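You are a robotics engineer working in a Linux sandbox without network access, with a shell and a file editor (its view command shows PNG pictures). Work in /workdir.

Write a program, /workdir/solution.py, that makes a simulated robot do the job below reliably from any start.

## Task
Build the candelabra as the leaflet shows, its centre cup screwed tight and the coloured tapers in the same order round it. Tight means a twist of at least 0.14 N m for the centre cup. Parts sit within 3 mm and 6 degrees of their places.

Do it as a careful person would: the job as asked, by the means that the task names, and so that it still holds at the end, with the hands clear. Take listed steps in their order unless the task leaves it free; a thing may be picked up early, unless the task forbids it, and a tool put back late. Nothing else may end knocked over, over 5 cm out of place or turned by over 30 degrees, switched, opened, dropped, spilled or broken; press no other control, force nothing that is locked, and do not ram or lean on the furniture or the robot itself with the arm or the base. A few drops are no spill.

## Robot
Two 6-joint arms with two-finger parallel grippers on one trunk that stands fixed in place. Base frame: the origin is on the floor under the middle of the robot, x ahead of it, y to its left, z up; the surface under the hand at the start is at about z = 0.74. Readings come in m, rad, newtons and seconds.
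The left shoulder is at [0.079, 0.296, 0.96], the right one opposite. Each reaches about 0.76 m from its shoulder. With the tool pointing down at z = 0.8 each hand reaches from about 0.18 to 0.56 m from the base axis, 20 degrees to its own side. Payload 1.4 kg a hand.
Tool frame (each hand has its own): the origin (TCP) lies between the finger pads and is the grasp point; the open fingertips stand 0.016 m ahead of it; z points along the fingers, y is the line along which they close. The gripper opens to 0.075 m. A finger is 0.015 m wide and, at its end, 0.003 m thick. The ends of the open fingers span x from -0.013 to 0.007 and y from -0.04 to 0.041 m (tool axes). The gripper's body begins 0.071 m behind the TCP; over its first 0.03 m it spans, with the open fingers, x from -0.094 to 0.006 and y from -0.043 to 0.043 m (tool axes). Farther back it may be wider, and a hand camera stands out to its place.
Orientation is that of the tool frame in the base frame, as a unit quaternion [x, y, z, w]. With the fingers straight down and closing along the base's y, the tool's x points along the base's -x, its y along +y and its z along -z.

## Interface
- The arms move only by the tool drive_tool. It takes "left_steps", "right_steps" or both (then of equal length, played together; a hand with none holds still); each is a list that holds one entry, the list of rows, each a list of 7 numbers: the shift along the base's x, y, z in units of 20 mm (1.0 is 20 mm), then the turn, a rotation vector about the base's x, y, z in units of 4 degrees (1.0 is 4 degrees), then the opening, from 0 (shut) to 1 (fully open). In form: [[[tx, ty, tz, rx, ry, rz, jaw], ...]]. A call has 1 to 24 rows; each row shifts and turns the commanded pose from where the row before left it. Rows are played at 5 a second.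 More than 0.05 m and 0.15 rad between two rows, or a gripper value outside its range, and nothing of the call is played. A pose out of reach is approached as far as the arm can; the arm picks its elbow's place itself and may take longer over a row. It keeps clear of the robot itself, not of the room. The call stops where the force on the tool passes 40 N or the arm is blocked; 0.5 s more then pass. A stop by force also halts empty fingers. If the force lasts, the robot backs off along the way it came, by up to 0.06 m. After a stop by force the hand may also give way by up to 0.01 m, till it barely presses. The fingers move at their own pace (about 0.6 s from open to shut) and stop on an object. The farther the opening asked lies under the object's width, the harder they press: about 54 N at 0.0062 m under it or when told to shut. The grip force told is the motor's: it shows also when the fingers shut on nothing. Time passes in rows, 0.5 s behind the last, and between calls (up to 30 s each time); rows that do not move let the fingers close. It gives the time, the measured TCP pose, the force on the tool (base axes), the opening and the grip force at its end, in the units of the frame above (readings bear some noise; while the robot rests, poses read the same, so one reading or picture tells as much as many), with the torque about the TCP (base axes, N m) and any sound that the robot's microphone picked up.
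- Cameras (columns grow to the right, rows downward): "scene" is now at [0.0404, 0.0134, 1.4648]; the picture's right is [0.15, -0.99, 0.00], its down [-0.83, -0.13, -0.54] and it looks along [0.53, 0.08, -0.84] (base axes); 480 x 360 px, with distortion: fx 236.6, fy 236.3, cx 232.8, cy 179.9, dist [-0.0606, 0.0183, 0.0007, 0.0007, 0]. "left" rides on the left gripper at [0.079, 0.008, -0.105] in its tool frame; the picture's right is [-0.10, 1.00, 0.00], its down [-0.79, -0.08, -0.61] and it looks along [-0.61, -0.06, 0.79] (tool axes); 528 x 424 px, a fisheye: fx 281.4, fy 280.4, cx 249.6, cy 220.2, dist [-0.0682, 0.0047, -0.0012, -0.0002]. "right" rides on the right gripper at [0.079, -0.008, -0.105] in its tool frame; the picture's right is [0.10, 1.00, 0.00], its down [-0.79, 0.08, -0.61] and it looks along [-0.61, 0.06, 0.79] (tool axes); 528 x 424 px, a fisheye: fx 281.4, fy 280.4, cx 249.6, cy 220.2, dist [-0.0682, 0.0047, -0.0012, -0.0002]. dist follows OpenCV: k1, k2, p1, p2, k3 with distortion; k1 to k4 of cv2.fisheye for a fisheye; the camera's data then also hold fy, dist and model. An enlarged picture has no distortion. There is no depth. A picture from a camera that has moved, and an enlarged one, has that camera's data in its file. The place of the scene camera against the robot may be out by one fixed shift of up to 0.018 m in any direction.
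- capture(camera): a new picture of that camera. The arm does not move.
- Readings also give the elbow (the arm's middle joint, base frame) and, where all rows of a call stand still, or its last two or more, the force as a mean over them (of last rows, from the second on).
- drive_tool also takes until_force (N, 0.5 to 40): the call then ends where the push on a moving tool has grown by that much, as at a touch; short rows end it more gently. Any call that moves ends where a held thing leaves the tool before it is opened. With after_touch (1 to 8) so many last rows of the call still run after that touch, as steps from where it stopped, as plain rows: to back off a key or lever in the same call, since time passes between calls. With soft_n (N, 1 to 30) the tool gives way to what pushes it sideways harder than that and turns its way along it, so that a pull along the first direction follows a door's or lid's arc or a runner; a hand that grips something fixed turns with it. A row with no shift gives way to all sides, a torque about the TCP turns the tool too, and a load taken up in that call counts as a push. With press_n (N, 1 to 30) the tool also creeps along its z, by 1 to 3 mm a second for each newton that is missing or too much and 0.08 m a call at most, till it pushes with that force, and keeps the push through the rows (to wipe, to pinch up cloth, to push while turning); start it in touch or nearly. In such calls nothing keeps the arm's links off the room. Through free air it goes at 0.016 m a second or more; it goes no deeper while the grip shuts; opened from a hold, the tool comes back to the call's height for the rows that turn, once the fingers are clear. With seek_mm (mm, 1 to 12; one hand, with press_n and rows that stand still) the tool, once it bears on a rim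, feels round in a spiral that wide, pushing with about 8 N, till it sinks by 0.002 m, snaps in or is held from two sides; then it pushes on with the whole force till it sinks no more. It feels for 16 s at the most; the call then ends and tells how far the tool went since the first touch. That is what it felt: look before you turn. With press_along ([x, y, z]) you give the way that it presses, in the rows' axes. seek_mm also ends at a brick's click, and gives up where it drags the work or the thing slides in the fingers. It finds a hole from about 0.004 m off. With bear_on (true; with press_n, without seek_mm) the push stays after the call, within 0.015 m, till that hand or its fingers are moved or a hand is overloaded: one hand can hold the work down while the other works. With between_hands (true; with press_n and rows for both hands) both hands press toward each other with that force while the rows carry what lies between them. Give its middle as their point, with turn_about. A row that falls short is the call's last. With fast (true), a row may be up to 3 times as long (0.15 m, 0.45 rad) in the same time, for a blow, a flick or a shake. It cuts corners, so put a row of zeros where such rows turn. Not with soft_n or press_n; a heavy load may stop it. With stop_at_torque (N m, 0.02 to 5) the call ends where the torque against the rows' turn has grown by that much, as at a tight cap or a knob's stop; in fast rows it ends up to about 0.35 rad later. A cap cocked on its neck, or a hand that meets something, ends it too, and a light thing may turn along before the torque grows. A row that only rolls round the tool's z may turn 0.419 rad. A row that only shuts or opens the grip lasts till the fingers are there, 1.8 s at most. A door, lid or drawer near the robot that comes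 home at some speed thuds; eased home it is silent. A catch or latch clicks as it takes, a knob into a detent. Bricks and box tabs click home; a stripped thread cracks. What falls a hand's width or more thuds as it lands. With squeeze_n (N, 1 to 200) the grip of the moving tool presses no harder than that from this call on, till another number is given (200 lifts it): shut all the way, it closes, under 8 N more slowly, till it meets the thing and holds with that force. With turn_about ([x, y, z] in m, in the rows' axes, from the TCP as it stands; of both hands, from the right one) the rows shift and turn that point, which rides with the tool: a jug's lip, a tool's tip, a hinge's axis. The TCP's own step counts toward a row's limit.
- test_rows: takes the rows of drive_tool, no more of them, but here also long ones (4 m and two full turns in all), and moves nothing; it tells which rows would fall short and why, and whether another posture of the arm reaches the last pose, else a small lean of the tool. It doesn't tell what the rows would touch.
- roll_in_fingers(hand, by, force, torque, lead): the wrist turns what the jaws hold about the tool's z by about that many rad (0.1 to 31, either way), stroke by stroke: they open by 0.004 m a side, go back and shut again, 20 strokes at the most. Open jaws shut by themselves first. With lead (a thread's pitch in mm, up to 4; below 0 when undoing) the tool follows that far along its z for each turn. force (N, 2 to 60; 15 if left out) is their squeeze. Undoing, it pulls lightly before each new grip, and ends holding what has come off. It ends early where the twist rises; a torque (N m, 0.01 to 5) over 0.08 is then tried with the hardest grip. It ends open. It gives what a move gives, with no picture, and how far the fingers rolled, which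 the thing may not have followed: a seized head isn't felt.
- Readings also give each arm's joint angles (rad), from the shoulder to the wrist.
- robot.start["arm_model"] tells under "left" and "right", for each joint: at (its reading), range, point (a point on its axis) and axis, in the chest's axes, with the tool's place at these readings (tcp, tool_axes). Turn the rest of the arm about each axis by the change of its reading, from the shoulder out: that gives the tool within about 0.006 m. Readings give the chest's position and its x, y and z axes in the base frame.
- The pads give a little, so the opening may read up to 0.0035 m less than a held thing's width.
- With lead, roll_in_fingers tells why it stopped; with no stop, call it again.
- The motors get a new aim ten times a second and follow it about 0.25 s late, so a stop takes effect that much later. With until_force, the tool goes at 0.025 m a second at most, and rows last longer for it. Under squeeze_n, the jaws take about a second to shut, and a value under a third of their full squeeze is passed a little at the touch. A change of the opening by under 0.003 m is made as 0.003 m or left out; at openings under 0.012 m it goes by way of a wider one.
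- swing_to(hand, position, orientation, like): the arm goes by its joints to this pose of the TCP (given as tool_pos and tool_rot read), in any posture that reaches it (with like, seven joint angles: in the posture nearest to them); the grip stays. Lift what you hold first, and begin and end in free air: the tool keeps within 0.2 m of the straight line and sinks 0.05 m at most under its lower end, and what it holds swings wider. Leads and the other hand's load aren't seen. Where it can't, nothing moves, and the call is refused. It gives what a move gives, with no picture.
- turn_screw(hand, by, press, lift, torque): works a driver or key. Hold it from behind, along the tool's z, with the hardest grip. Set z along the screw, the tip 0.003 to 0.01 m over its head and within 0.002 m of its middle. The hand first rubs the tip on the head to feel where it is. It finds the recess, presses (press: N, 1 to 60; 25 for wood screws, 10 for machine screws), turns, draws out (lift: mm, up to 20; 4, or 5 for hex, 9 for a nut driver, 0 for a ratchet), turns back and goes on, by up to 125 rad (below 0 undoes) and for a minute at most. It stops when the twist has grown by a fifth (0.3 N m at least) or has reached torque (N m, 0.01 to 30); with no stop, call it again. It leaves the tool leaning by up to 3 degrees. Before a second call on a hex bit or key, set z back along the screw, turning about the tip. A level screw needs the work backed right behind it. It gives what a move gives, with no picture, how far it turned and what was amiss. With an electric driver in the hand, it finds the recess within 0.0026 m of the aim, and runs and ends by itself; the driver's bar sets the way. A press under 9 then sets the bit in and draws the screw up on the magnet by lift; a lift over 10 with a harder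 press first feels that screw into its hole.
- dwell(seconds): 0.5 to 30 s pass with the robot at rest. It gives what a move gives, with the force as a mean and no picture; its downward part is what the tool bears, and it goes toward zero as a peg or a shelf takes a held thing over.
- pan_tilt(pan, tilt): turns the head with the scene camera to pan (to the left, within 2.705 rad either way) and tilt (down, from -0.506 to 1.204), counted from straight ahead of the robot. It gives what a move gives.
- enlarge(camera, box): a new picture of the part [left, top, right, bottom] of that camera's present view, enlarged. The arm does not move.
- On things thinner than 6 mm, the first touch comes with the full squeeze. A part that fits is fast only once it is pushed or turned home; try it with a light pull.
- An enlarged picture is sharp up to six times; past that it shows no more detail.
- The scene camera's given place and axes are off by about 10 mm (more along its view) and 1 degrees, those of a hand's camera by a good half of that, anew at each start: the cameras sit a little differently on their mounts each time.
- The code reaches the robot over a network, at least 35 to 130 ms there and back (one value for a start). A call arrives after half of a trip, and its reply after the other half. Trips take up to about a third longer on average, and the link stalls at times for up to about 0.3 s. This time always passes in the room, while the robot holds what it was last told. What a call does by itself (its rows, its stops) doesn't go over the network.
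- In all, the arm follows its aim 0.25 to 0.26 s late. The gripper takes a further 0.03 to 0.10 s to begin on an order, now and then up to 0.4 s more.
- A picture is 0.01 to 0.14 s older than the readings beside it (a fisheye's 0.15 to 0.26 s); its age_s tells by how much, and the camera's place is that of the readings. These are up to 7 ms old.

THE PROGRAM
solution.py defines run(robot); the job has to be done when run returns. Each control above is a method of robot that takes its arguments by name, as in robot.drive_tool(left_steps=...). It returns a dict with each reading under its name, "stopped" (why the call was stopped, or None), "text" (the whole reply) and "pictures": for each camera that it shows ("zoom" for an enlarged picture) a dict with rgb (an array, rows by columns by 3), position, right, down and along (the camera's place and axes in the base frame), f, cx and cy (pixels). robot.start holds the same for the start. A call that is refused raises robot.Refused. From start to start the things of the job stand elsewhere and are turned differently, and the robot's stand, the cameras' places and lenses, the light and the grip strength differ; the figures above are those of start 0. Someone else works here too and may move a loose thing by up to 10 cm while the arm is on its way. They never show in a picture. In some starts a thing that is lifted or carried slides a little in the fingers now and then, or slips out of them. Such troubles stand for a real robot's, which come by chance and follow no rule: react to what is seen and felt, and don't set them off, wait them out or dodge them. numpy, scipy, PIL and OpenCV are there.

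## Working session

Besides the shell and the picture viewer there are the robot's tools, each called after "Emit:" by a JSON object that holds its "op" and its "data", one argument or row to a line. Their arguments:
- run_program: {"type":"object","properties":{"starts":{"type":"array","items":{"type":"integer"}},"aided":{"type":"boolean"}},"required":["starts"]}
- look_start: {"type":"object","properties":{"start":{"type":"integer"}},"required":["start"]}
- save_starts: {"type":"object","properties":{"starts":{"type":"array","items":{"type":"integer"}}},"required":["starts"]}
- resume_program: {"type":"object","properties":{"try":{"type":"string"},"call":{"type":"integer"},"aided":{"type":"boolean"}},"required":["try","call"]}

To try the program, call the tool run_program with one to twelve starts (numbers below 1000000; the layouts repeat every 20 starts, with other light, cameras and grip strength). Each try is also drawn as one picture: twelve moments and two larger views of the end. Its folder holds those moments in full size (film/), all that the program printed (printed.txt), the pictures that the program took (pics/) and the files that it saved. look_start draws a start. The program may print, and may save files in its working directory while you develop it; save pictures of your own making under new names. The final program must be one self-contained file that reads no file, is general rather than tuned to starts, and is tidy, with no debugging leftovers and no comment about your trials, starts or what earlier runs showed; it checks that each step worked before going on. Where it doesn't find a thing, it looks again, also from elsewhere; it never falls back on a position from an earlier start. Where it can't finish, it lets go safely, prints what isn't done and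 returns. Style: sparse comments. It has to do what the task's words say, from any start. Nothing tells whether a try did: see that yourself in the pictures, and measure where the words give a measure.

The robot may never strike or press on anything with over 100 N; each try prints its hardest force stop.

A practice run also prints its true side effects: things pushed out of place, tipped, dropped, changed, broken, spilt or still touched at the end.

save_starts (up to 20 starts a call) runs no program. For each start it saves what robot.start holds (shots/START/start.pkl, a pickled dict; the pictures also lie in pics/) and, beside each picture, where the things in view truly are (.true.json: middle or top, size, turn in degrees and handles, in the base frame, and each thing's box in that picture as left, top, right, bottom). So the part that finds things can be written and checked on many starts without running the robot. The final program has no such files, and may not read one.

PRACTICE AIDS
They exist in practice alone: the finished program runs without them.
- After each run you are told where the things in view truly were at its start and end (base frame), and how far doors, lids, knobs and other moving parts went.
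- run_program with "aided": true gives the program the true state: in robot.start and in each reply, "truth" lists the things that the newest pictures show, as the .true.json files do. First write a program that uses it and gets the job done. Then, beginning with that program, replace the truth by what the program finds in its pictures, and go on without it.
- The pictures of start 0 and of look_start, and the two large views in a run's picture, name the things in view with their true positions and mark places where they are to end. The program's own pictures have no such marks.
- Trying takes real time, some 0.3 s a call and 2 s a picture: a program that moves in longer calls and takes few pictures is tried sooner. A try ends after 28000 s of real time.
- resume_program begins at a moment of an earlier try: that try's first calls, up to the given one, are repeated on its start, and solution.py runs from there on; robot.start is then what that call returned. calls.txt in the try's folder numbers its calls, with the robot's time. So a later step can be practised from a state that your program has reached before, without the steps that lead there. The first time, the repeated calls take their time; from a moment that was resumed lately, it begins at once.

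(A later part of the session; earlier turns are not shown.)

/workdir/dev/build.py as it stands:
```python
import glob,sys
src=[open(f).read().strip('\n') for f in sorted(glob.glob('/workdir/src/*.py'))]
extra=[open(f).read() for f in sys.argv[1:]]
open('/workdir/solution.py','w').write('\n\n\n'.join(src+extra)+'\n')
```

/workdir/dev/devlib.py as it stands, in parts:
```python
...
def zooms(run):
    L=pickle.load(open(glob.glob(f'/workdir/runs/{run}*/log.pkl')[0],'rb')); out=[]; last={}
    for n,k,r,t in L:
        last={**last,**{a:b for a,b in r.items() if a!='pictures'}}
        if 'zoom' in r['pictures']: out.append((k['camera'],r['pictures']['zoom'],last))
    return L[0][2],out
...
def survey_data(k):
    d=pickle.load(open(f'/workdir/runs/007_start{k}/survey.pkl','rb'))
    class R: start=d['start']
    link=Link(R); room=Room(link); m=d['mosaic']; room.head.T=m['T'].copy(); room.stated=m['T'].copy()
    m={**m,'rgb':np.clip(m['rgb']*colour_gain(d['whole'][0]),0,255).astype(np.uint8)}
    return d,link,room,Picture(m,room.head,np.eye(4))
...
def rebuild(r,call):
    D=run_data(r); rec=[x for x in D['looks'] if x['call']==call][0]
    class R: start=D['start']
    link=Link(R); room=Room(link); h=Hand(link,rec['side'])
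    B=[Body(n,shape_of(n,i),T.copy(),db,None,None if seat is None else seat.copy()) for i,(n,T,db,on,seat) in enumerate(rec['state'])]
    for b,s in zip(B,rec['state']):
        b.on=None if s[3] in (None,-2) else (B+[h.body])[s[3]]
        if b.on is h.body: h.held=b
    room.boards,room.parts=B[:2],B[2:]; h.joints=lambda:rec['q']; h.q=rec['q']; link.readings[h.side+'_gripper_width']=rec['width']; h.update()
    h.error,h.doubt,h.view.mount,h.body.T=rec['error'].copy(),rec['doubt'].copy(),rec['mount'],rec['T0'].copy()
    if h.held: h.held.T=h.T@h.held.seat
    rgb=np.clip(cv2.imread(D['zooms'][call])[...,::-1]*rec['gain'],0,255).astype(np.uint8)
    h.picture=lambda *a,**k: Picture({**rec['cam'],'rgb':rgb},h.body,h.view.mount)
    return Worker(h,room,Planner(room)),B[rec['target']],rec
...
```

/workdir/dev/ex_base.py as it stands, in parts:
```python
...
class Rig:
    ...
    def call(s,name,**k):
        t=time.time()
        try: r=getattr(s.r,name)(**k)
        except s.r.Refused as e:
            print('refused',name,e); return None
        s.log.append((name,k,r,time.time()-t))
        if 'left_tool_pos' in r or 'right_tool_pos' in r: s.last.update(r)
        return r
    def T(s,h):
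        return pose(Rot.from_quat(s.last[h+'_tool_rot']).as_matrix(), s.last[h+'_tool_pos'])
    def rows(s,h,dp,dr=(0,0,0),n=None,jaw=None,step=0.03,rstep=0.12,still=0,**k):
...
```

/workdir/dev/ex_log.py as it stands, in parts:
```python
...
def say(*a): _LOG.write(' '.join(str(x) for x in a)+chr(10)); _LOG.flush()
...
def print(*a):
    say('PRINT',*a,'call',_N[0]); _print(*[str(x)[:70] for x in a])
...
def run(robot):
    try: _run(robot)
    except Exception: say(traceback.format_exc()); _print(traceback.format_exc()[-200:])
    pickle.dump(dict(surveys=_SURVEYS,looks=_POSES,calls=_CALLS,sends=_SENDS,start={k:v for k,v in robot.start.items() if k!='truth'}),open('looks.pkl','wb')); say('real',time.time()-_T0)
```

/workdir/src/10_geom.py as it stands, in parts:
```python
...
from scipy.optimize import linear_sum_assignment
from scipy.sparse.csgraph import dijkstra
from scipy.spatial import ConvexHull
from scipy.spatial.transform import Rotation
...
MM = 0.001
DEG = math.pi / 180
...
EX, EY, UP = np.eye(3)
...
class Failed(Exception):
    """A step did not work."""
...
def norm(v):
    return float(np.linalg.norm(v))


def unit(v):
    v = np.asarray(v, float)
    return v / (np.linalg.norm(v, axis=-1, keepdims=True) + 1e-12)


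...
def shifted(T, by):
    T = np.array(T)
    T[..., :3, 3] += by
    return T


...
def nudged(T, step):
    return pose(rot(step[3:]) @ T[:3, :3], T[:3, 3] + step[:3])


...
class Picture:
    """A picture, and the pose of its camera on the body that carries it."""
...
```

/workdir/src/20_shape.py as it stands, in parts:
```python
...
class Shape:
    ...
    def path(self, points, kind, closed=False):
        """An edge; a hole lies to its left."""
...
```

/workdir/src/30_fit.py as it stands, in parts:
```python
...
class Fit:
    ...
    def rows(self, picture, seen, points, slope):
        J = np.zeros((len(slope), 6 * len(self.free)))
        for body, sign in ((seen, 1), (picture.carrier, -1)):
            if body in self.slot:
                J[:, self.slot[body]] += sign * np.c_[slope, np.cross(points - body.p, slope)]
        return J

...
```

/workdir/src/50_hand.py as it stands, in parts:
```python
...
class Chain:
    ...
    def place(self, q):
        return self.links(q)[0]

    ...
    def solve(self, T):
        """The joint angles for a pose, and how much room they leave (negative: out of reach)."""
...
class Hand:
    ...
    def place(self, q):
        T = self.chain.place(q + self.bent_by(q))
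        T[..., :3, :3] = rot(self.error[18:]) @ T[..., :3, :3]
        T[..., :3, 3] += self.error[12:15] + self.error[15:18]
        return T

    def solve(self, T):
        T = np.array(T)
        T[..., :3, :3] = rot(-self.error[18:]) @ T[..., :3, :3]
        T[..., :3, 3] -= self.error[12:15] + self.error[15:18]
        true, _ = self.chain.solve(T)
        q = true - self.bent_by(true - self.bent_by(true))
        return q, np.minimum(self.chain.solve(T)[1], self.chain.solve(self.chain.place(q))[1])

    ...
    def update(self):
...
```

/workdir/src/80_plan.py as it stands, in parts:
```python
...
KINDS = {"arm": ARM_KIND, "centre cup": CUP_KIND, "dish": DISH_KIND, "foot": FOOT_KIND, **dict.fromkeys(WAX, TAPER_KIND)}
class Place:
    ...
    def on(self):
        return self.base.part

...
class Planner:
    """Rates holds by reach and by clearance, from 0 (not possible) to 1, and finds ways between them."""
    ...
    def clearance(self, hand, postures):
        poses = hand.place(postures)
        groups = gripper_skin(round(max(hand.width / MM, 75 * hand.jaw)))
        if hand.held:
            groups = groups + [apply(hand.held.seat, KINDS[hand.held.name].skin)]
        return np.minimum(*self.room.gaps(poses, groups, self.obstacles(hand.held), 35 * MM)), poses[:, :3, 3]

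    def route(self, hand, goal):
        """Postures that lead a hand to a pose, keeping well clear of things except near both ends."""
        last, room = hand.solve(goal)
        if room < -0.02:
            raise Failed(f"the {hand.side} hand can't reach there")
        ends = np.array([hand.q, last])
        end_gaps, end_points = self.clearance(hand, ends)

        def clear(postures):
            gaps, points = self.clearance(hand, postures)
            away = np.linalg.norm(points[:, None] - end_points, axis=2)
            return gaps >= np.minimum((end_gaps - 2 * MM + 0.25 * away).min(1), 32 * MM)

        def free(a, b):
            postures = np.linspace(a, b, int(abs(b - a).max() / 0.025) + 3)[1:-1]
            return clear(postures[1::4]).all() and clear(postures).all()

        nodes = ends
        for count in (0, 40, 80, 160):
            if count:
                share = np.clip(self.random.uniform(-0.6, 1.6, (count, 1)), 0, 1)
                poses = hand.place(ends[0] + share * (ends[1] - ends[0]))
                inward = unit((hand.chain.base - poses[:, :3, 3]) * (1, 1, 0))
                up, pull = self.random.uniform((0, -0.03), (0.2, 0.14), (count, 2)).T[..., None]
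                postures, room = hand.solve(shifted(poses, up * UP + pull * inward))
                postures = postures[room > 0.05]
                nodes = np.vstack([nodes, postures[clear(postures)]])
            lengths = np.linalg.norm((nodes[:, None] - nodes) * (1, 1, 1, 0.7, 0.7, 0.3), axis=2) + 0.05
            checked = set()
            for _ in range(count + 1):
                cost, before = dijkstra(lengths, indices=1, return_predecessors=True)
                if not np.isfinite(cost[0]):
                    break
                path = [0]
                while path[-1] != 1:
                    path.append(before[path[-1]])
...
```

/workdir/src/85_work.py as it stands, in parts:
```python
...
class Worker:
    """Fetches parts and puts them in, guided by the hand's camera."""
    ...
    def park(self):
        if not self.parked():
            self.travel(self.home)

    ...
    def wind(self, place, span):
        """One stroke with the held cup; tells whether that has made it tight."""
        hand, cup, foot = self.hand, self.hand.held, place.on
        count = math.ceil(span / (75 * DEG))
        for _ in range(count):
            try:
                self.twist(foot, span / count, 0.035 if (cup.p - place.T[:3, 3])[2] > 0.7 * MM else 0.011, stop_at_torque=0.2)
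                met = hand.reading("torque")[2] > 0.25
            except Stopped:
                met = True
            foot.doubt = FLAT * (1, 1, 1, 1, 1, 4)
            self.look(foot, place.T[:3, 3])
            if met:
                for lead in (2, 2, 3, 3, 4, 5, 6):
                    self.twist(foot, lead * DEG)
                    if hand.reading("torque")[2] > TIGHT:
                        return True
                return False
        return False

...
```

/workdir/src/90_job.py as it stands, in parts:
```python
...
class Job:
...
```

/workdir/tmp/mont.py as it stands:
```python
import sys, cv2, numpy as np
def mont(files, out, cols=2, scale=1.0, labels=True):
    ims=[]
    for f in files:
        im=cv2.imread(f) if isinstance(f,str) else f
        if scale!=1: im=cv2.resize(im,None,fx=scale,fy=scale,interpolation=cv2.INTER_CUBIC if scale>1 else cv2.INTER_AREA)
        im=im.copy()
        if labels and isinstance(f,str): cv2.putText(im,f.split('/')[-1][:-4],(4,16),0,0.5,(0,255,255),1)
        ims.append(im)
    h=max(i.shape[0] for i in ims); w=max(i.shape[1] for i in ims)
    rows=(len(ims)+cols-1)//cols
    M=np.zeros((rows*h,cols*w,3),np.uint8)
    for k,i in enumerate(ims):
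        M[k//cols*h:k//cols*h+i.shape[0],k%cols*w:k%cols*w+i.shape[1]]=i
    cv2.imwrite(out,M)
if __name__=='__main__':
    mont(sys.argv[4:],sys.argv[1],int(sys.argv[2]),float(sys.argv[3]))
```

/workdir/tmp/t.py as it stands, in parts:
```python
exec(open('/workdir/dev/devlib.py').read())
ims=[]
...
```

```bash
cd /workdir && cat > dev/smoke.py <<'E'
import sys; sys.path.insert(0,'/workdir/dev')
exec(open('/workdir/dev/devlib.py').read())
def smoke(k,verbose=False):
    d,_,_,pic0=survey_data(k)
    class Robot:
        class Refused(Exception): pass
        start=d['start']
        def __init__(s): s.r=dict(s.start); s.cmd={}; s.t=0; s.n=0; s.tw=0; s.rows=0
        def drive_tool(s,**kw):
            side='left' if 'left_steps' in kw else 'right'; h=[w.hand for w in job.workers if w.hand.side==side][0]
            T=s.cmd.get(side,h.chain.place(h.q)); rows=kw[side+'_steps'][0]; s.n+=1; s.t+=0.7+.2*len(rows); q=h.q.copy()
            for r in rows:
                st=np.array(r[:6])*np.repeat([.02,4*DEG],3)
                if norm(st[:3])>.05 or norm(st[3:])>.15: raise s.Refused('row')
                T=nudged(T,st); a=h.chain.solve(T)[0]; q=np.clip(q,a-h.PLAY,a+h.PLAY)
            s.cmd[side]=T; A=h.chain.place(q); j=np.array(s.r[side+'_joint angles']); j[h.chain.moving]=q
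            w=rows[-1][6]*.075 or s.want
            s.tw+= 'stop_at_torque' in kw
            s.r.update({side+'_joint angles':j,side+'_tool_pos':A[:3,3],side+'_tool_rot':Rotation.from_matrix(A[:3,:3]).as_quat(),side+'_gripper_width':w,side+'_torque':[0,0,.5*(s.tw>8)],'stopped':None,'text':'','pictures':{}})
            return dict(s.r)
    R=Robot(); job=Job(R); log=[]
    g=Worker.grasp
    def grasp(self,part,hold): R.want=KINDS[part.name].width; return g(self,part,hold)
    job.room.mosaic=lambda: Picture({'rgb':pic0.rgb,'f':pic0.f[0],'cx':pic0.centre[0],'cy':pic0.centre[1]},job.room.head,np.eye(4))
    job.room.head.T=pic0.T.copy(); job.room.turn_head=lambda *a:None
    for w in job.workers:
        w.hand.calibrate=lambda:None
        def look(target,point=None,w=w):
            R.t+=1.5; R.n+=1
            if target.on and target.on is not w.hand.body: target.T=target.on.T@target.seat
        w.look=look; w.grasp=lambda p,h,w=w:grasp(w,p,h)
    def leaf(card):
        for p,n in zip(job.tapers,['teal','yellow','orange','pink','blue']): p.name=n
    job.read_leaflet=leaf; sv=job.survey; first=[1]
    def survey():
        if first: first.pop(); sv()
        else:
            for w in job.workers: w.park()
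    job.survey=survey; nm=job.next_move
    def next_move(e):
        r=nm(e); log.append(r[0].hand.side[0].upper()+r[1].name[0]); return r
    job.next_move=next_move
    out=[]; globals()['print']=lambda *a: out.append(' '.join(map(str,a))[:70])
    t=time.time()
    try: job.run()
    finally: del globals()['print']
    print(k,'%.0fs sim %.0f calls %d'%(time.time()-t,R.t,R.n),job.foot.p[:2],''.join(log),list(dict.fromkeys(out)),flush=True); return job
if __name__=='__main__':
    for k in map(int,sys.argv[1:]): smoke(k)
E
(python3 dev/smoke.py 2 3 4 5 8 9 > tmp/s1.txt 2>&1 &) ; timeout 550 python3 dev/smoke.py 10 13 14 16 17 19 > tmp/s2.txt 2>&1; cat tmp/s1.txt tmp/s2.txt
```

```text
2 35s sim 720 calls 414 [0.3901 0.0601] LaLaLaLaLaLcRdRdRdRdRdRdRwRtRyRbRoRp ['Trouble: no way was found for the right hand.', 'The candelabra is built.']
3 60s sim 319 calls 174 [0.35 0.06] LaLaLaLaLaLcLd ['Trouble: no way was found for the left hand.', 'Not done: dish not in place, dish not in place, dish not in place, dis']
10 64s sim 742 calls 418 [0.35 0.06] LaLaLaLaLaLcRdRdRdRdRdRdRwRtRyRbRbRoRp ['Trouble: no way was found for the right hand.', 'The candelabra is built.']
13 11s sim 170 calls 96 [0.3301 0.0701] LaLaLaLa ['Trouble: no hand can bring the arm to its place.', 'Not done: arm not in place, centre cup not in place, dish not in place']
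14 11s sim 163 calls 94 [0.38 0.06] LaLaLaLa ['Trouble: no hand can bring the arm to its place.', 'Not done: arm not in place, centre cup not in place, dish not in place']
16 11s sim 163 calls 94 [0.4001 0.1001] LaLaLaLa ['Trouble: no hand can bring the arm to its place.', 'Not done: arm not in place, centre cup not in place, dish not in place']
17 11s sim 165 calls 94 [0.34 0.06] LaLaLaLa ['Trouble: no hand can bring the arm to its place.', 'Not done: arm not in place, centre cup not in place, dish not in place']
19 36s sim 746 calls 416 [0.4    0.0599] LaLaLaLaLaLcRdRdRdRdRdRdRwRtRyRbRoRp ['Trouble: no way was found for the right hand.', 'The candelabra is built.']
```

```bash
cd /workdir && cat tmp/s1.txt; cat > tmp/t7.py <<'E'
import sys,traceback,builtins
sys.argv=sys.argv[:1]+sys.argv[1:]
__name__='x'
exec(open('/workdir/dev/smoke.py').read())
_r=Planner.route
def route(self,hand,goal):
    try: return _r(self,hand,goal)
    except Failed as e:
        g,p=self.clearance(hand,np.array([hand.q,hand.solve(goal)[0]]))
        builtins.print(e,[f.name for f in traceback.extract_stack()[-5:-1]],hand.held and hand.held.name,g/MM,p,hand.q/DEG,hand.solve(goal)[0]/DEG,sep='\n'); raise SystemExit
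Planner.route=route
smoke(int(sys.argv[1]))
E
python3 tmp/t7.py 3 & python3 tmp/t7.py 19; wait
```

```text
2 35s sim 720 calls 414 [0.3901 0.0601] LaLaLaLaLaLcRdRdRdRdRdRdRwRtRyRbRoRp ['Trouble: no way was found for the right hand.', 'The candelabra is built.']
3 60s sim 319 calls 174 [0.35 0.06] LaLaLaLaLaLcLd ['Trouble: no way was found for the left hand.', 'Not done: dish not in place, dish not in place, dish not in place, dis']
no way was found for the left hand
['mount', 'put_in', 'bring', 'travel']
dish
[29.9216 25.0022]
[[ 0.4343 -0.176   0.7997]
 [ 0.439   0.0101  0.9149]]
[ 55.8511  59.1817  65.3844  15.056  110.4652  22.1257]
[ 45.1393  25.2439  95.4744  25.5004 121.6677  38.1221]
no way was found for the right hand
['mount', 'put_in', 'bring', 'travel']
yellow
[19.6996 25.    ]
[[ 0.6093 -0.2317  0.8647]
 [ 0.3441  0.1509  0.9794]]
[ 8.5246 38.5836 88.664   8.1218 96.4625  6.5035]
[ 60.6562  28.7537  77.27    30.395  102.557   12.8735]
```

```bash
cd /workdir && python3 - <<'E'
s=open('src/80_plan.py').read()
a=s.index("        def clear(postures):"); b=s.index("            lengths = np.linalg.norm((nodes[:, None]")
s=s[:a]+'''        def clear(postures):
            gaps, points = self.clearance(hand, postures)
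            away = np.linalg.norm(points[:, None] - end_points, axis=2)
            return gaps >= np.minimum((end_gaps - 2 * MM + 0.25 * care * away).min(1), (12 + 20 * care) * MM)

        def free(a, b):
            postures = np.linspace(a, b, int(abs(b - a).max() / 0.025) + 3)[1:-1]
            return clear(postures[1::4]).all() and clear(postures).all()

        nodes = ends
        for count, care in ((0, 1), (40, 1), (80, 0.7), (120, 0.4), (200, 0.1)):
            if count:
                share = np.clip(self.random.uniform(-0.6, 1.6, (count, 1)), 0, 1)
                poses = hand.place(ends[0] + share * (ends[1] - ends[0]))
                inward = unit((hand.chain.base - poses[:, :3, 3]) * (1, 1, 0))
                up, pull = self.random.uniform((0, -0.03), (0.2, 0.14), (count, 2)).T[..., None]
                postures = hand.solve(shifted(poses, up * UP + pull * inward))[0]
                postures[::2] += self.random.normal(0, 1, (count // 2, 6)) * up[::2] * (0.3, 0.6, 0.6, 2, 1.5, 1)
                postures = np.clip(postures, hand.chain.low + 0.1, hand.chain.high - 0.1)
                postures = postures[hand.chain.solve(hand.chain.place(postures))[1] > 0.05]
                nodes = np.vstack([nodes, postures[clear(postures)]])
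'''+s[b:]
open('src/80_plan.py','w').write(s)
E
pkill -f smoke.py; (python3 dev/smoke.py 2 3 4 5 > tmp/s1.txt 2>&1 &) ; timeout 550 python3 dev/smoke.py 8 9 10 19 > tmp/s2.txt 2>&1; sleep 10; cat tmp/s1.txt tmp/s2.txt
```

```text
2 47s sim 719 calls 412 [0.3901 0.0601] LaLaLaLaLaLcRdRdRdRdRdRdRwRtRyRbRoRp ['Trouble: no way was found for the right hand.', 'The candelabra is built.']
3 37s sim 747 calls 416 [0.35 0.06] LaLaLaLaLaLcLdRdRdLdRdRdRwRyRoRtRpRb ['The candelabra is built.']
4 29s sim 729 calls 412 [0.3801 0.0601] LaLaLaLaLaLcRdRdRdRdRdRdRwRyRtRoRbRp ['The candelabra is built.']
5 48s sim 767 calls 422 [0.3901 0.1201] LaLaLaLaLaLcRdRdRdRdRdLdLwRyRtRoRbRp ['Trouble: no way was found for the right hand.', 'The candelabra is built.']
8 40s sim 738 calls 415 [0.3302 0.0601] LaLaLaLaLaLcRdRdRdRdRdRdRwRyRoRtRpRb ['Trouble: no way was found for the right hand.', 'The candelabra is built.']
9 44s sim 745 calls 415 [0.3402 0.0601] LaLaLaLaLaLcRdRdRdRdRdRdRwRtRyRbRoRp ['Trouble: no way was found for the right hand.', 'The candelabra is built.']
10 36s sim 727 calls 412 [0.35 0.06] LaLaLaLaLaLcRdRdRdRdRdRdRwRtRyRbRoRp ['Trouble: no way was found for the right hand.', 'The candelabra is built.']
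19 42s sim 740 calls 414 [0.4    0.0599] LaLaLaLaLaLcRdRdRdRdRdRdRwRtRyRbRoRp ['The candelabra is built.']
```

```bash
cd /workdir && python3 tmp/t7.py 8 & python3 /workdir/tmp/t7.py 10; wait
```

```text
no way was found for the right hand
['mount', 'put_in', 'bring', 'travel']
yellow
[19.7194 24.9989]
[[ 0.555  -0.2938  0.8648]
 [ 0.3212  0.1594  0.9794]]
[ -9.2585  48.5991  66.1242  57.4868  45.5337 -78.9401]
[60.7865 26.5487 80.8098 27.66   91.8028  1.8046]
no way was found for the right hand
['mount', 'put_in', 'bring', 'travel']
orange
[19.6975 25.0069]
[[ 0.4852 -0.3001  0.8464]
 [ 0.2666  0.1436  0.9611]]
[ -0.394   23.3181 110.3784  16.3473  88.4455  -2.64  ]
[ 63.4979  31.4919  70.7184  48.8429  81.7906 -14.4524]
```

```bash
cd /workdir && python3 - <<'E'
s=open('src/80_plan.py').read()
a=s.index("    def route(self, hand, goal):")
s=s[:a]+'''    def detour(self, hand, ends):
        """A random posture somewhere above the way between two postures."""
        T = hand.place(ends[0] + np.clip(self.random.uniform(-0.6, 1.6), 0, 1) * (ends[1] - ends[0]))
        up, pull = self.random.uniform((0, -0.03), (0.2, 0.14))
        q = hand.solve(shifted(T, up * UP + pull * unit((hand.chain.base - T[:3, 3]) * (1, 1, 0))))[0]
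        q += self.random.integers(2) * up * self.random.normal(0, (0.3, 0.6, 0.6, 2, 1.5, 1))
        q = np.clip(q, hand.chain.low + 0.1, hand.chain.high - 0.1)
        return q if hand.chain.solve(hand.chain.place(q))[1] > 0.05 else self.detour(hand, ends)

    def route(self, hand, goal):
        """Postures that lead a hand to a pose, keeping well clear of things except near both ends."""
        last, room = hand.solve(goal)
        if room < -0.02:
            raise Failed(f"the {hand.side} hand can't reach there")
        ends = np.array([hand.q, last])
        end_gaps, end_points = self.clearance(hand, ends)

        def free_share(a, b):
            count = int(abs(b - a).max() / 0.025) + 1
            for first in range(0, count, 12):
                steps = np.arange(first, min(first + 12, count))
                gaps, points = self.clearance(hand, a + (b - a) * (steps[:, None] + 1) / count)
                away = np.linalg.norm(points[:, None] - end_points, axis=2)
                blocked = gaps < np.minimum((end_gaps - 2 * MM + 0.25 * care * away).min(1), (12 + 20 * care) * MM)
                if blocked.any():
                    return steps[blocked][0] / count
            return 1

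        def grow(tree, q):
            path = min(tree, key=lambda path: norm((path[-1] - q) * (1, 1, 1, 0.7, 0.7, 0.3)))
            share = free_share(path[-1], q)
            if share:
                tree.append(path + [q if share == 1 else path[-1] + 0.7 * share * (q - path[-1])])
            return share == 1

        trees = [[ends[0]]], [[ends[1]]]
        for i, care in enumerate(np.linspace(1, 0.3, 300) ** 2):
            if i:
                grow(trees[i % 2], self.detour(hand, ends))
            if grow(trees[1 - i % 2], trees[i % 2][-1][-1]):
                path = trees[0][-1] + trees[1][-1][-2::-1]
                path = np.vstack([np.linspace(a, b, 2, endpoint=False) for a, b in zip(path, path[1:])] + [last])
                kept = [0]
                while kept[-1] < len(path) - 1:
                    beyond = range(len(path) - 1, kept[-1] + 1, -1)
                    kept.append(next((k for k in beyond if free_share(path[kept[-1]], path[k]) == 1), kept[-1] + 1))
                return path[kept[1:]]
        raise Failed(f"no way was found for the {hand.side} hand")
'''
open('src/80_plan.py','w').write(s)
s=open('src/10_geom.py').read().replace("from scipy.sparse.csgraph import dijkstra\n","")
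open('src/10_geom.py','w').write(s)
s=open('dev/smoke.py').read()
s=s.replace("    out=[]; globals()","""    rt=job.planner.route; stats=[]
    def route(h,goal):
        t=time.time(); p=rt(h,goal); P=np.vstack([h.q,p]); stats.append((time.time()-t,len(p),abs(np.diff(P,axis=0)).max(1).sum()/(abs(P[0]-P[-1]).max()+.1))); return p
    job.planner.route=route
    out=[]; globals()""").replace("list(dict.fromkeys(out)),","list(dict.fromkeys(out)),np.max(stats,0).round(1),")
open('dev/smoke.py','w').write(s)
E
(python3 dev/smoke.py 2 3 4 5 > tmp/s1.txt 2>&1 &) ; timeout 550 python3 dev/smoke.py 8 9 10 19 > tmp/s2.txt 2>&1; sleep 10; cat tmp/s1.txt tmp/s2.txt
```

```text
2 31s sim 720 calls 410 [0.3901 0.0601] LaLaLaLaLaLcRdRdRdRdRdRdRwRtRyRbRoRp ['The candelabra is built.'] [1.7 4.  1.9]
3 38s sim 751 calls 416 [0.35 0.06] LaLaLaLaLaLcLdRdRdLdRdRdRwRyRoRtRpRb ['The candelabra is built.'] [2.2 4.  2.3]
4 38s sim 733 calls 412 [0.3801 0.0601] LaLaLaLaLaLcRdRdRdRdRdRdRwRyRtRoRbRp ['The candelabra is built.'] [2.6 4.  2.1]
5 39s sim 747 calls 416 [0.3901 0.1201] LaLaLaLaLaLcRdRdRdLdLdLdLwRyRtRoRbRp ['The candelabra is built.'] [2.1 4.  2.8]
8 34s sim 733 calls 412 [0.3302 0.0601] LaLaLaLaLaLcRdRdRdRdRdRdRwRyRoRtRpRb ['The candelabra is built.'] [4.4 4.  1.9]
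9 48s sim 741 calls 413 [0.3402 0.0601] LaLaLaLaLaLcRdRdRdRdRdRdRwRtRyRbRoRp ['The candelabra is built.'] [9.3 4.  2.2]
10 43s sim 724 calls 411 [0.35 0.06] LaLaLaLaLaLcRdRdRdRdRdRdRwRtRyRbRoRp ['The candelabra is built.'] [4.4 4.  2. ]
19 38s sim 753 calls 418 [0.4    0.0599] LaLaLaLaLaLcRdRdRdRdRdRdRwRtRyRbRoRp ['The candelabra is built.'] [1.7 3.  2.7]
```

```bash
cd /workdir && python3 dev/build.py dev/ex_log.py && python3 -c "
import ast;ast.parse(open('solution.py').read())" && cd tmp && python3 -c "
exec(open('../solution.py').read()); say('a',1); print('x')" && cat log.txt
```

```text
x
a 1
PRINT x call 0
```

Emit:
{"op": "run_program", "data": {
  "starts": [20,21,23,6]
}}

```text
start 20: the program ran to its end; ended at 27 s after 103 calls; force stops 0; side effects: none; picture: runs/014_start20/film.png
truly, at the start (base frame, m): candelabra foot middle [0.446, 0.162, 0.794], turned 50.0 degrees; candelabra arm middle [0.351, 0.454, 0.78], turned 98.0 degrees; candelabra arm middle [0.402, 0.462, 0.78], turned 98.0 degrees; candelabra arm middle [0.454, 0.469, 0.78], turned 98.0 degrees; candelabra arm middle [0.505, 0.477, 0.78], turned 98.0 degrees; candelabra arm middle [0.556, 0.484, 0.78], turned 98.0 degrees; drip dish middle [0.34, -0.047, 0.754], turned 91.0 degrees; blue taper middle [0.56, -0.165, 0.807], turned -90.0 degrees; drip dish middle [0.326, -0.139, 0.754], turned -1.0 degrees; teal taper middle [0.5, -0.097, 0.807], turned -90.0 degrees; drip dish middle [0.505, -0.298, 0.752], turned 149.0 degrees; yellow taper middle [0.56, -0.233, 0.807], turned -90.0 degrees; drip dish middle [0.447, -0.029, 0.752], turned -70.0 degrees; orange taper middle [0.5, -0.233, 0.807], turned -90.0 degrees; drip dish middle [0.425, -0.165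, 0.754], turned -90.0 degrees; pink taper middle [0.56, -0.097, 0.807], turned -90.0 degrees
truly, at the end (base frame, m): candelabra foot middle [0.446, 0.162, 0.794], turned 50.0 degrees; candelabra arm middle [0.351, 0.454, 0.78], turned 98.0 degrees; candelabra arm middle [0.402, 0.462, 0.78], turned 98.0 degrees; candelabra arm middle [0.454, 0.469, 0.78], turned 98.0 degrees; candelabra arm middle [0.505, 0.477, 0.78], turned 98.0 degrees; candelabra arm middle [0.556, 0.484, 0.78], turned 98.0 degrees; drip dish middle [0.34, -0.047, 0.754], turned 91.0 degrees; blue taper middle [0.56, -0.165, 0.807], turned -90.0 degrees; drip dish middle [0.326, -0.139, 0.754], turned -1.0 degrees; teal taper middle [0.5, -0.097, 0.807], turned -90.0 degrees; drip dish middle [0.505, -0.298, 0.752], turned 149.0 degrees; yellow taper middle [0.56, -0.233, 0.807], turned -90.0 degrees; drip dish middle [0.447, -0.029, 0.752], turned -70.0 degrees; orange taper middle [0.5, -0.233, 0.807], turned -90.0 degrees; drip dish middle [0.425, -0.165, 0.754], turned -90.0 degrees; pink taper middle [0.56, -0.097, 0.807], turned -90.0 degrees
Trouble: the leaflet can't be read.
Trouble: the boards are not in sight.
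Trouble: the boards are not in sight.
Trouble: the leaflet can't be read.
Trouble: the boards are not in sight.
Trouble: the leaflet can't be read.
Trouble: the boards are not in sight.
Trouble: the boards are not in sight.
Trouble: the leaflet can't be read.
Trouble: the boards are not in sight.
Trouble: the leaflet can't be read.
Trouble: the boards are not in sight.
Not done: arm not in place, arm not in place, arm not in place, arm not in place

start 21: the program ran to its end; ended at 859 s after 755 calls; force stops 0; side effects: cand arm1 is still touched; picture: runs/014_start21/film.png
truly, at the start (base frame, m): candelabra foot middle [0.526, -0.028, 0.794], turned -1.0 degrees; candelabra arm middle [0.406, 0.278, 0.78], turned 95.0 degrees; candelabra arm middle [0.457, 0.282, 0.78], turned 95.0 degrees; candelabra arm middle [0.509, 0.287, 0.78], turned 95.0 degrees; candelabra arm middle [0.561, 0.291, 0.78], turned 95.0 degrees; candelabra arm middle [0.613, 0.295, 0.78], turned 95.0 degrees; drip dish middle [0.391, -0.236, 0.754], turned -93.0 degrees; blue taper middle [0.606, -0.333, 0.807], turned -93.0 degrees; drip dish middle [0.386, -0.321, 0.754], turned -93.0 degrees; teal taper middle [0.549, -0.262, 0.807], turned -93.0 degrees; drip dish middle [0.381, -0.406, 0.754], turned -93.0 degrees; yellow taper middle [0.602, -0.401, 0.807], turned -93.0 degrees; drip dish middle [0.475, -0.241, 0.754], turned -93.0 degrees; orange taper middle [0.542, -0.398, 0.807], turned -93.0 degrees; drip dish middle [0.471, -0.326, 0.754], turned -93.0 degrees; pink taper middle [0.609, -0.265, 0.807], turned -93.0 degrees
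truly, at the end (base frame, m): candelabra foot middle [0.419, 0.037, 0.794], turned -6.0 degrees; candelabra arm middle [0.454, -0.024, 0.839], turned -60.0 degrees; candelabra arm middle [0.19, 0.544, 1.006], turned -137.0 degrees; candelabra arm middle [0.509, 0.286, 0.78], turned 94.0 degrees; candelabra arm middle [0.561, 0.29, 0.78], turned 94.0 degrees; candelabra arm middle [0.488, 0.052, 0.839], turned 12.0 degrees; drip dish middle [0.391, -0.236, 0.754], turned -93.0 degrees; blue taper middle [0.606, -0.333, 0.807], turned -93.0 degrees; drip dish middle [0.386, -0.321, 0.754], turned -93.0 degrees; teal taper middle [0.549, -0.262, 0.807], turned -93.0 degrees; drip dish middle [0.381, -0.406, 0.754], turned -93.0 degrees; yellow taper middle [0.602, -0.401, 0.807], turned -93.0 degrees; drip dish middle [0.475, -0.241, 0.754], turned -93.0 degrees; orange taper middle [0.542, -0.398, 0.807], turned -93.0 degrees; drip dish middle [0.471, -0.326, 0.754], turned -93.0 degrees; pink taper middle [0.609, -0.265, 0.807], turned -93.0 degrees
Trouble: the foot is not where it was expected.
Trouble: the foot is not where it was expected.
Trouble: the foot is not where it was expected.
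Trouble: the foot is not where it was expected.
Trouble: the foot is not where it was expected.
Trouble: the foot is not where it was expected.
Trouble: the foot is not where it was expected.
Trouble: the foot is not where it was expected.
Trouble: the foot is not where it was expected.
Trouble: the foot is not where it was expected.
Trouble: the arm can't be put in as it is held.
Trouble: the arm can't be put in as it is held.
Not done: arm not in place, arm not in place, arm not in place, centre cup not i

start 23: the program ran to its end; ended at 1077 s after 888 calls; force stops 0; side effects: cand dish0 is still touched; picture: runs/014_start23/film.png
truly, at the start (base frame, m): candelabra foot middle [0.516, 0.082, 0.794], turned -45.0 degrees; candelabra arm middle [0.341, 0.357, 0.78], turned 90.0 degrees; candelabra arm middle [0.393, 0.357, 0.78], turned 90.0 degrees; candelabra arm middle [0.445, 0.357, 0.78], turned 90.0 degrees; candelabra arm middle [0.497, 0.357, 0.78], turned 90.0 degrees; candelabra arm middle [0.603, 0.405, 0.765], turned -83.0 degrees; drip dish middle [0.341, -0.136, 0.754], turned -5.0 degrees; blue taper middle [0.558, -0.276, 0.807], turned -93.0 degrees; drip dish middle [0.338, -0.263, 0.754], turned -93.0 degrees; teal taper middle [0.502, -0.205, 0.807], turned -93.0 degrees; drip dish middle [0.333, -0.348, 0.754], turned -93.0 degrees; yellow taper middle [0.554, -0.344, 0.807], turned -93.0 degrees; drip dish middle [0.428, -0.183, 0.754], turned -93.0 degrees; orange taper middle [0.494, -0.341, 0.807], turned -93.0 degrees; drip dish middle [0.423, -0.268, 0.754], turned -93.0 degrees; pink taper middle [0.562, -0.208, 0.807], turned -93.0 degrees
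truly, at the end (base frame, m): candelabra foot middle [0.366, 0.052, 0.794], turned -41.0 degrees; candelabra arm middle [0.36, -0.019, 0.839], turned -95.0 degrees; candelabra arm middle [0.329, 0.113, 0.839], turned 121.0 degrees; candelabra arm middle [0.432, 0.025, 0.839], turned -23.0 degrees; candelabra arm middle [0.412, 0.106, 0.839], turned 49.0 degrees; candelabra arm middle [0.297, 0.036, 0.839], turned -167.0 degrees; drip dish middle [0.464, 0.024, 0.899], turned 16.0 degrees; blue taper middle [0.558, -0.276, 0.807], turned -93.0 degrees; drip dish middle [0.338, -0.263, 0.754], turned -93.0 degrees; teal taper middle [0.502, -0.205, 0.807], turned -93.0 degrees; drip dish middle [0.333, -0.348, 0.754], turned -93.0 degrees; yellow taper middle [0.554, -0.344, 0.807], turned -93.0 degrees; drip dish middle [0.428, -0.183, 0.754], turned -93.0 degrees; orange taper middle [0.494, -0.341, 0.807], turned -93.0 degrees; drip dish middle [0.423, -0.268, 0.754], turned -93.0 degrees; pink taper middle [0.562, -0.208, 0.807], turned -93.0 degrees
Trouble: the boards are not in sight.
Trouble: the boards are not in sight.
Trouble: the boards are not in sight.
Trouble: the arm does not go in.
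Trouble: the arm does not go in.
Trouble: the foot is not where it was expected.
Trouble: the boards are not in sight.
Trouble: the boards are not in sight.
Trouble: the arm is not where it was expected.
Trouble: the arm is not where it was expected.
Trouble: the boards are not in sight.
Trouble: the arm is not where it was expected.
Not done: dish not in place, dish not in place, dish not in place, dish not in p

start 6: the program ran to its end; ended at 811 s after 542 calls; force stops 0; side effects: cand dish2 is still touched; picture: runs/014_start6/film.png
truly, at the start (base frame, m): candelabra foot middle [0.506, 0.074, 0.794], turned 178.0 degrees; candelabra arm middle [0.338, 0.444, 0.78], turned 103.0 degrees; candelabra arm middle [0.389, 0.456, 0.78], turned 103.0 degrees; candelabra arm middle [0.44, 0.467, 0.78], turned 103.0 degrees; candelabra arm middle [0.49, 0.479, 0.78], turned 103.0 degrees; candelabra arm middle [0.541, 0.491, 0.78], turned 103.0 degrees; drip dish middle [0.34, -0.08, 0.754], turned -90.0 degrees; blue taper middle [0.56, -0.165, 0.807], turned -90.0 degrees; drip dish middle [0.34, -0.165, 0.754], turned -90.0 degrees; teal taper middle [0.5, -0.097, 0.807], turned -90.0 degrees; drip dish middle [0.4, -0.295, 0.753], turned -2.0 degrees; yellow taper middle [0.56, -0.233, 0.807], turned -90.0 degrees; drip dish middle [0.425, -0.08, 0.754], turned -90.0 degrees; orange taper middle [0.5, -0.233, 0.807], turned -90.0 degrees; drip dish middle [0.565, -0.294, 0.754], turned 16.0 degrees; pink taper middle [0.56, -0.097, 0.807], turned -90.0 degrees
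truly, at the end (base frame, m): candelabra foot middle [0.352, 0.066, 0.794], turned -179.0 degrees; candelabra arm middle [0.284, 0.043, 0.839], turned -161.0 degrees; candelabra arm middle [0.353, -0.006, 0.839], turned -89.0 degrees; candelabra arm middle [0.309, 0.123, 0.839], turned 127.0 degrees; candelabra arm middle [0.393, 0.124, 0.839], turned 55.0 degrees; candelabra arm middle [0.42, 0.045, 0.839], turned -17.0 degrees; drip dish middle [0.34, -0.08, 0.754], turned -90.0 degrees; blue taper middle [0.56, -0.165, 0.807], turned -90.0 degrees; drip dish middle [0.34, -0.165, 0.754], turned -90.0 degrees; teal taper middle [0.5, -0.097, 0.807], turned -90.0 degrees; drip dish middle [0.298, 0.143, 0.892], turned 142.0 degrees; yellow taper middle [0.56, -0.233, 0.807], turned -90.0 degrees; drip dish middle [0.425, -0.08, 0.754], turned -90.0 degrees; orange taper middle [0.5, -0.233, 0.807], turned -90.0 degrees; drip dish middle [0.565, -0.294, 0.754], turned 16.0 degrees; pink taper middle [0.56, -0.097, 0.807], turned -90.0 degrees
Trouble: the arm is not where it was expected.
Trouble: the arm is not where it was expected.
Trouble: the arm is not where it was expected.
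Trouble: the arm is not where it was expected.
Trouble: the arm is not where it was expected.
Trouble: the arm is not where it was expected.
Trouble: the arm is not where it was expected.
Trouble: the arm is not where it was expected.
Trouble: the arm is not where it was expected.
Trouble: the arm is not where it was expected.
Trouble: the arm is not where it was expected.
Trouble: the arm is not where it was expected.
Not done: dish not in place, dish not in place, dish not in place, dish not in p
```

```bash
cd /workdir && ls runs | tail -5 && for s in 20; do grep -vE "^   #.*drive_tool" runs/014_start$s/log.txt | cut -c1-150 | head -20; ls runs/014_start$s runs/014_start$s/pics | head -60 | tr '\n' ' '; done
```

```text
013_start6
014_start20
014_start21
014_start23
014_start6
   #5 pan_tilt t=7.9 l n=0 F=[0.1 0.3 0.9] w=75.1  
   #6 capture t=0.0 l n=0 F=[] w=0.0  
>> recover call 6
>> recover call 6
PRINT Trouble: the leaflet can't be read. call 17
>> recover call 17
>> recover call 17
PRINT Trouble: the boards are not in sight. call 23
>> recover call 23
>> recover call 23
PRINT Trouble: the boards are not in sight. call 29
>> recover call 29
>> recover call 29
PRINT Trouble: the leaflet can't be read. call 40
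>> recover call 40
>> recover call 40
PRINT Trouble: the boards are not in sight. call 46
>> recover call 46
>> recover call 46
PRINT Trouble: the leaflet can't be read. call 57
runs/014_start20: calls.txt film film.png log.txt looks.pkl m0012.png m0023.png m0029.png m0035.png m0046.png m0052.png m0063.png m0069.png m0075.png m0086.png m0092.png m0103.png pics printed.txt solution.py  runs/014_start20/pics: 000_left.json 000_left.png 000_right.json 000_right.png 000_scene.json 000_scene.png 002_zoom.json 002_zoom.png 005_zoom.json 005_zoom.png 007_scene.json 007_scene.png 008_zoom.json 008_zoom.png 009_zoom.json 009_zoom.png 010_zoom.json 010_zoom.png 011_zoom.json 011_zoom.png 012_zoom.json 012_zoom.png 013_zoom.json 013_zoom.png 014_zoom.json 014_zoom.png 015_zoom.json 015_zoom.png 016_zoom.json 016_zoom.png 017_zoom.json 017_zoom.png 018_zoom.json 018_zoom.png 019_zoom.json 019_zoom.png 020_zoom.json 
```

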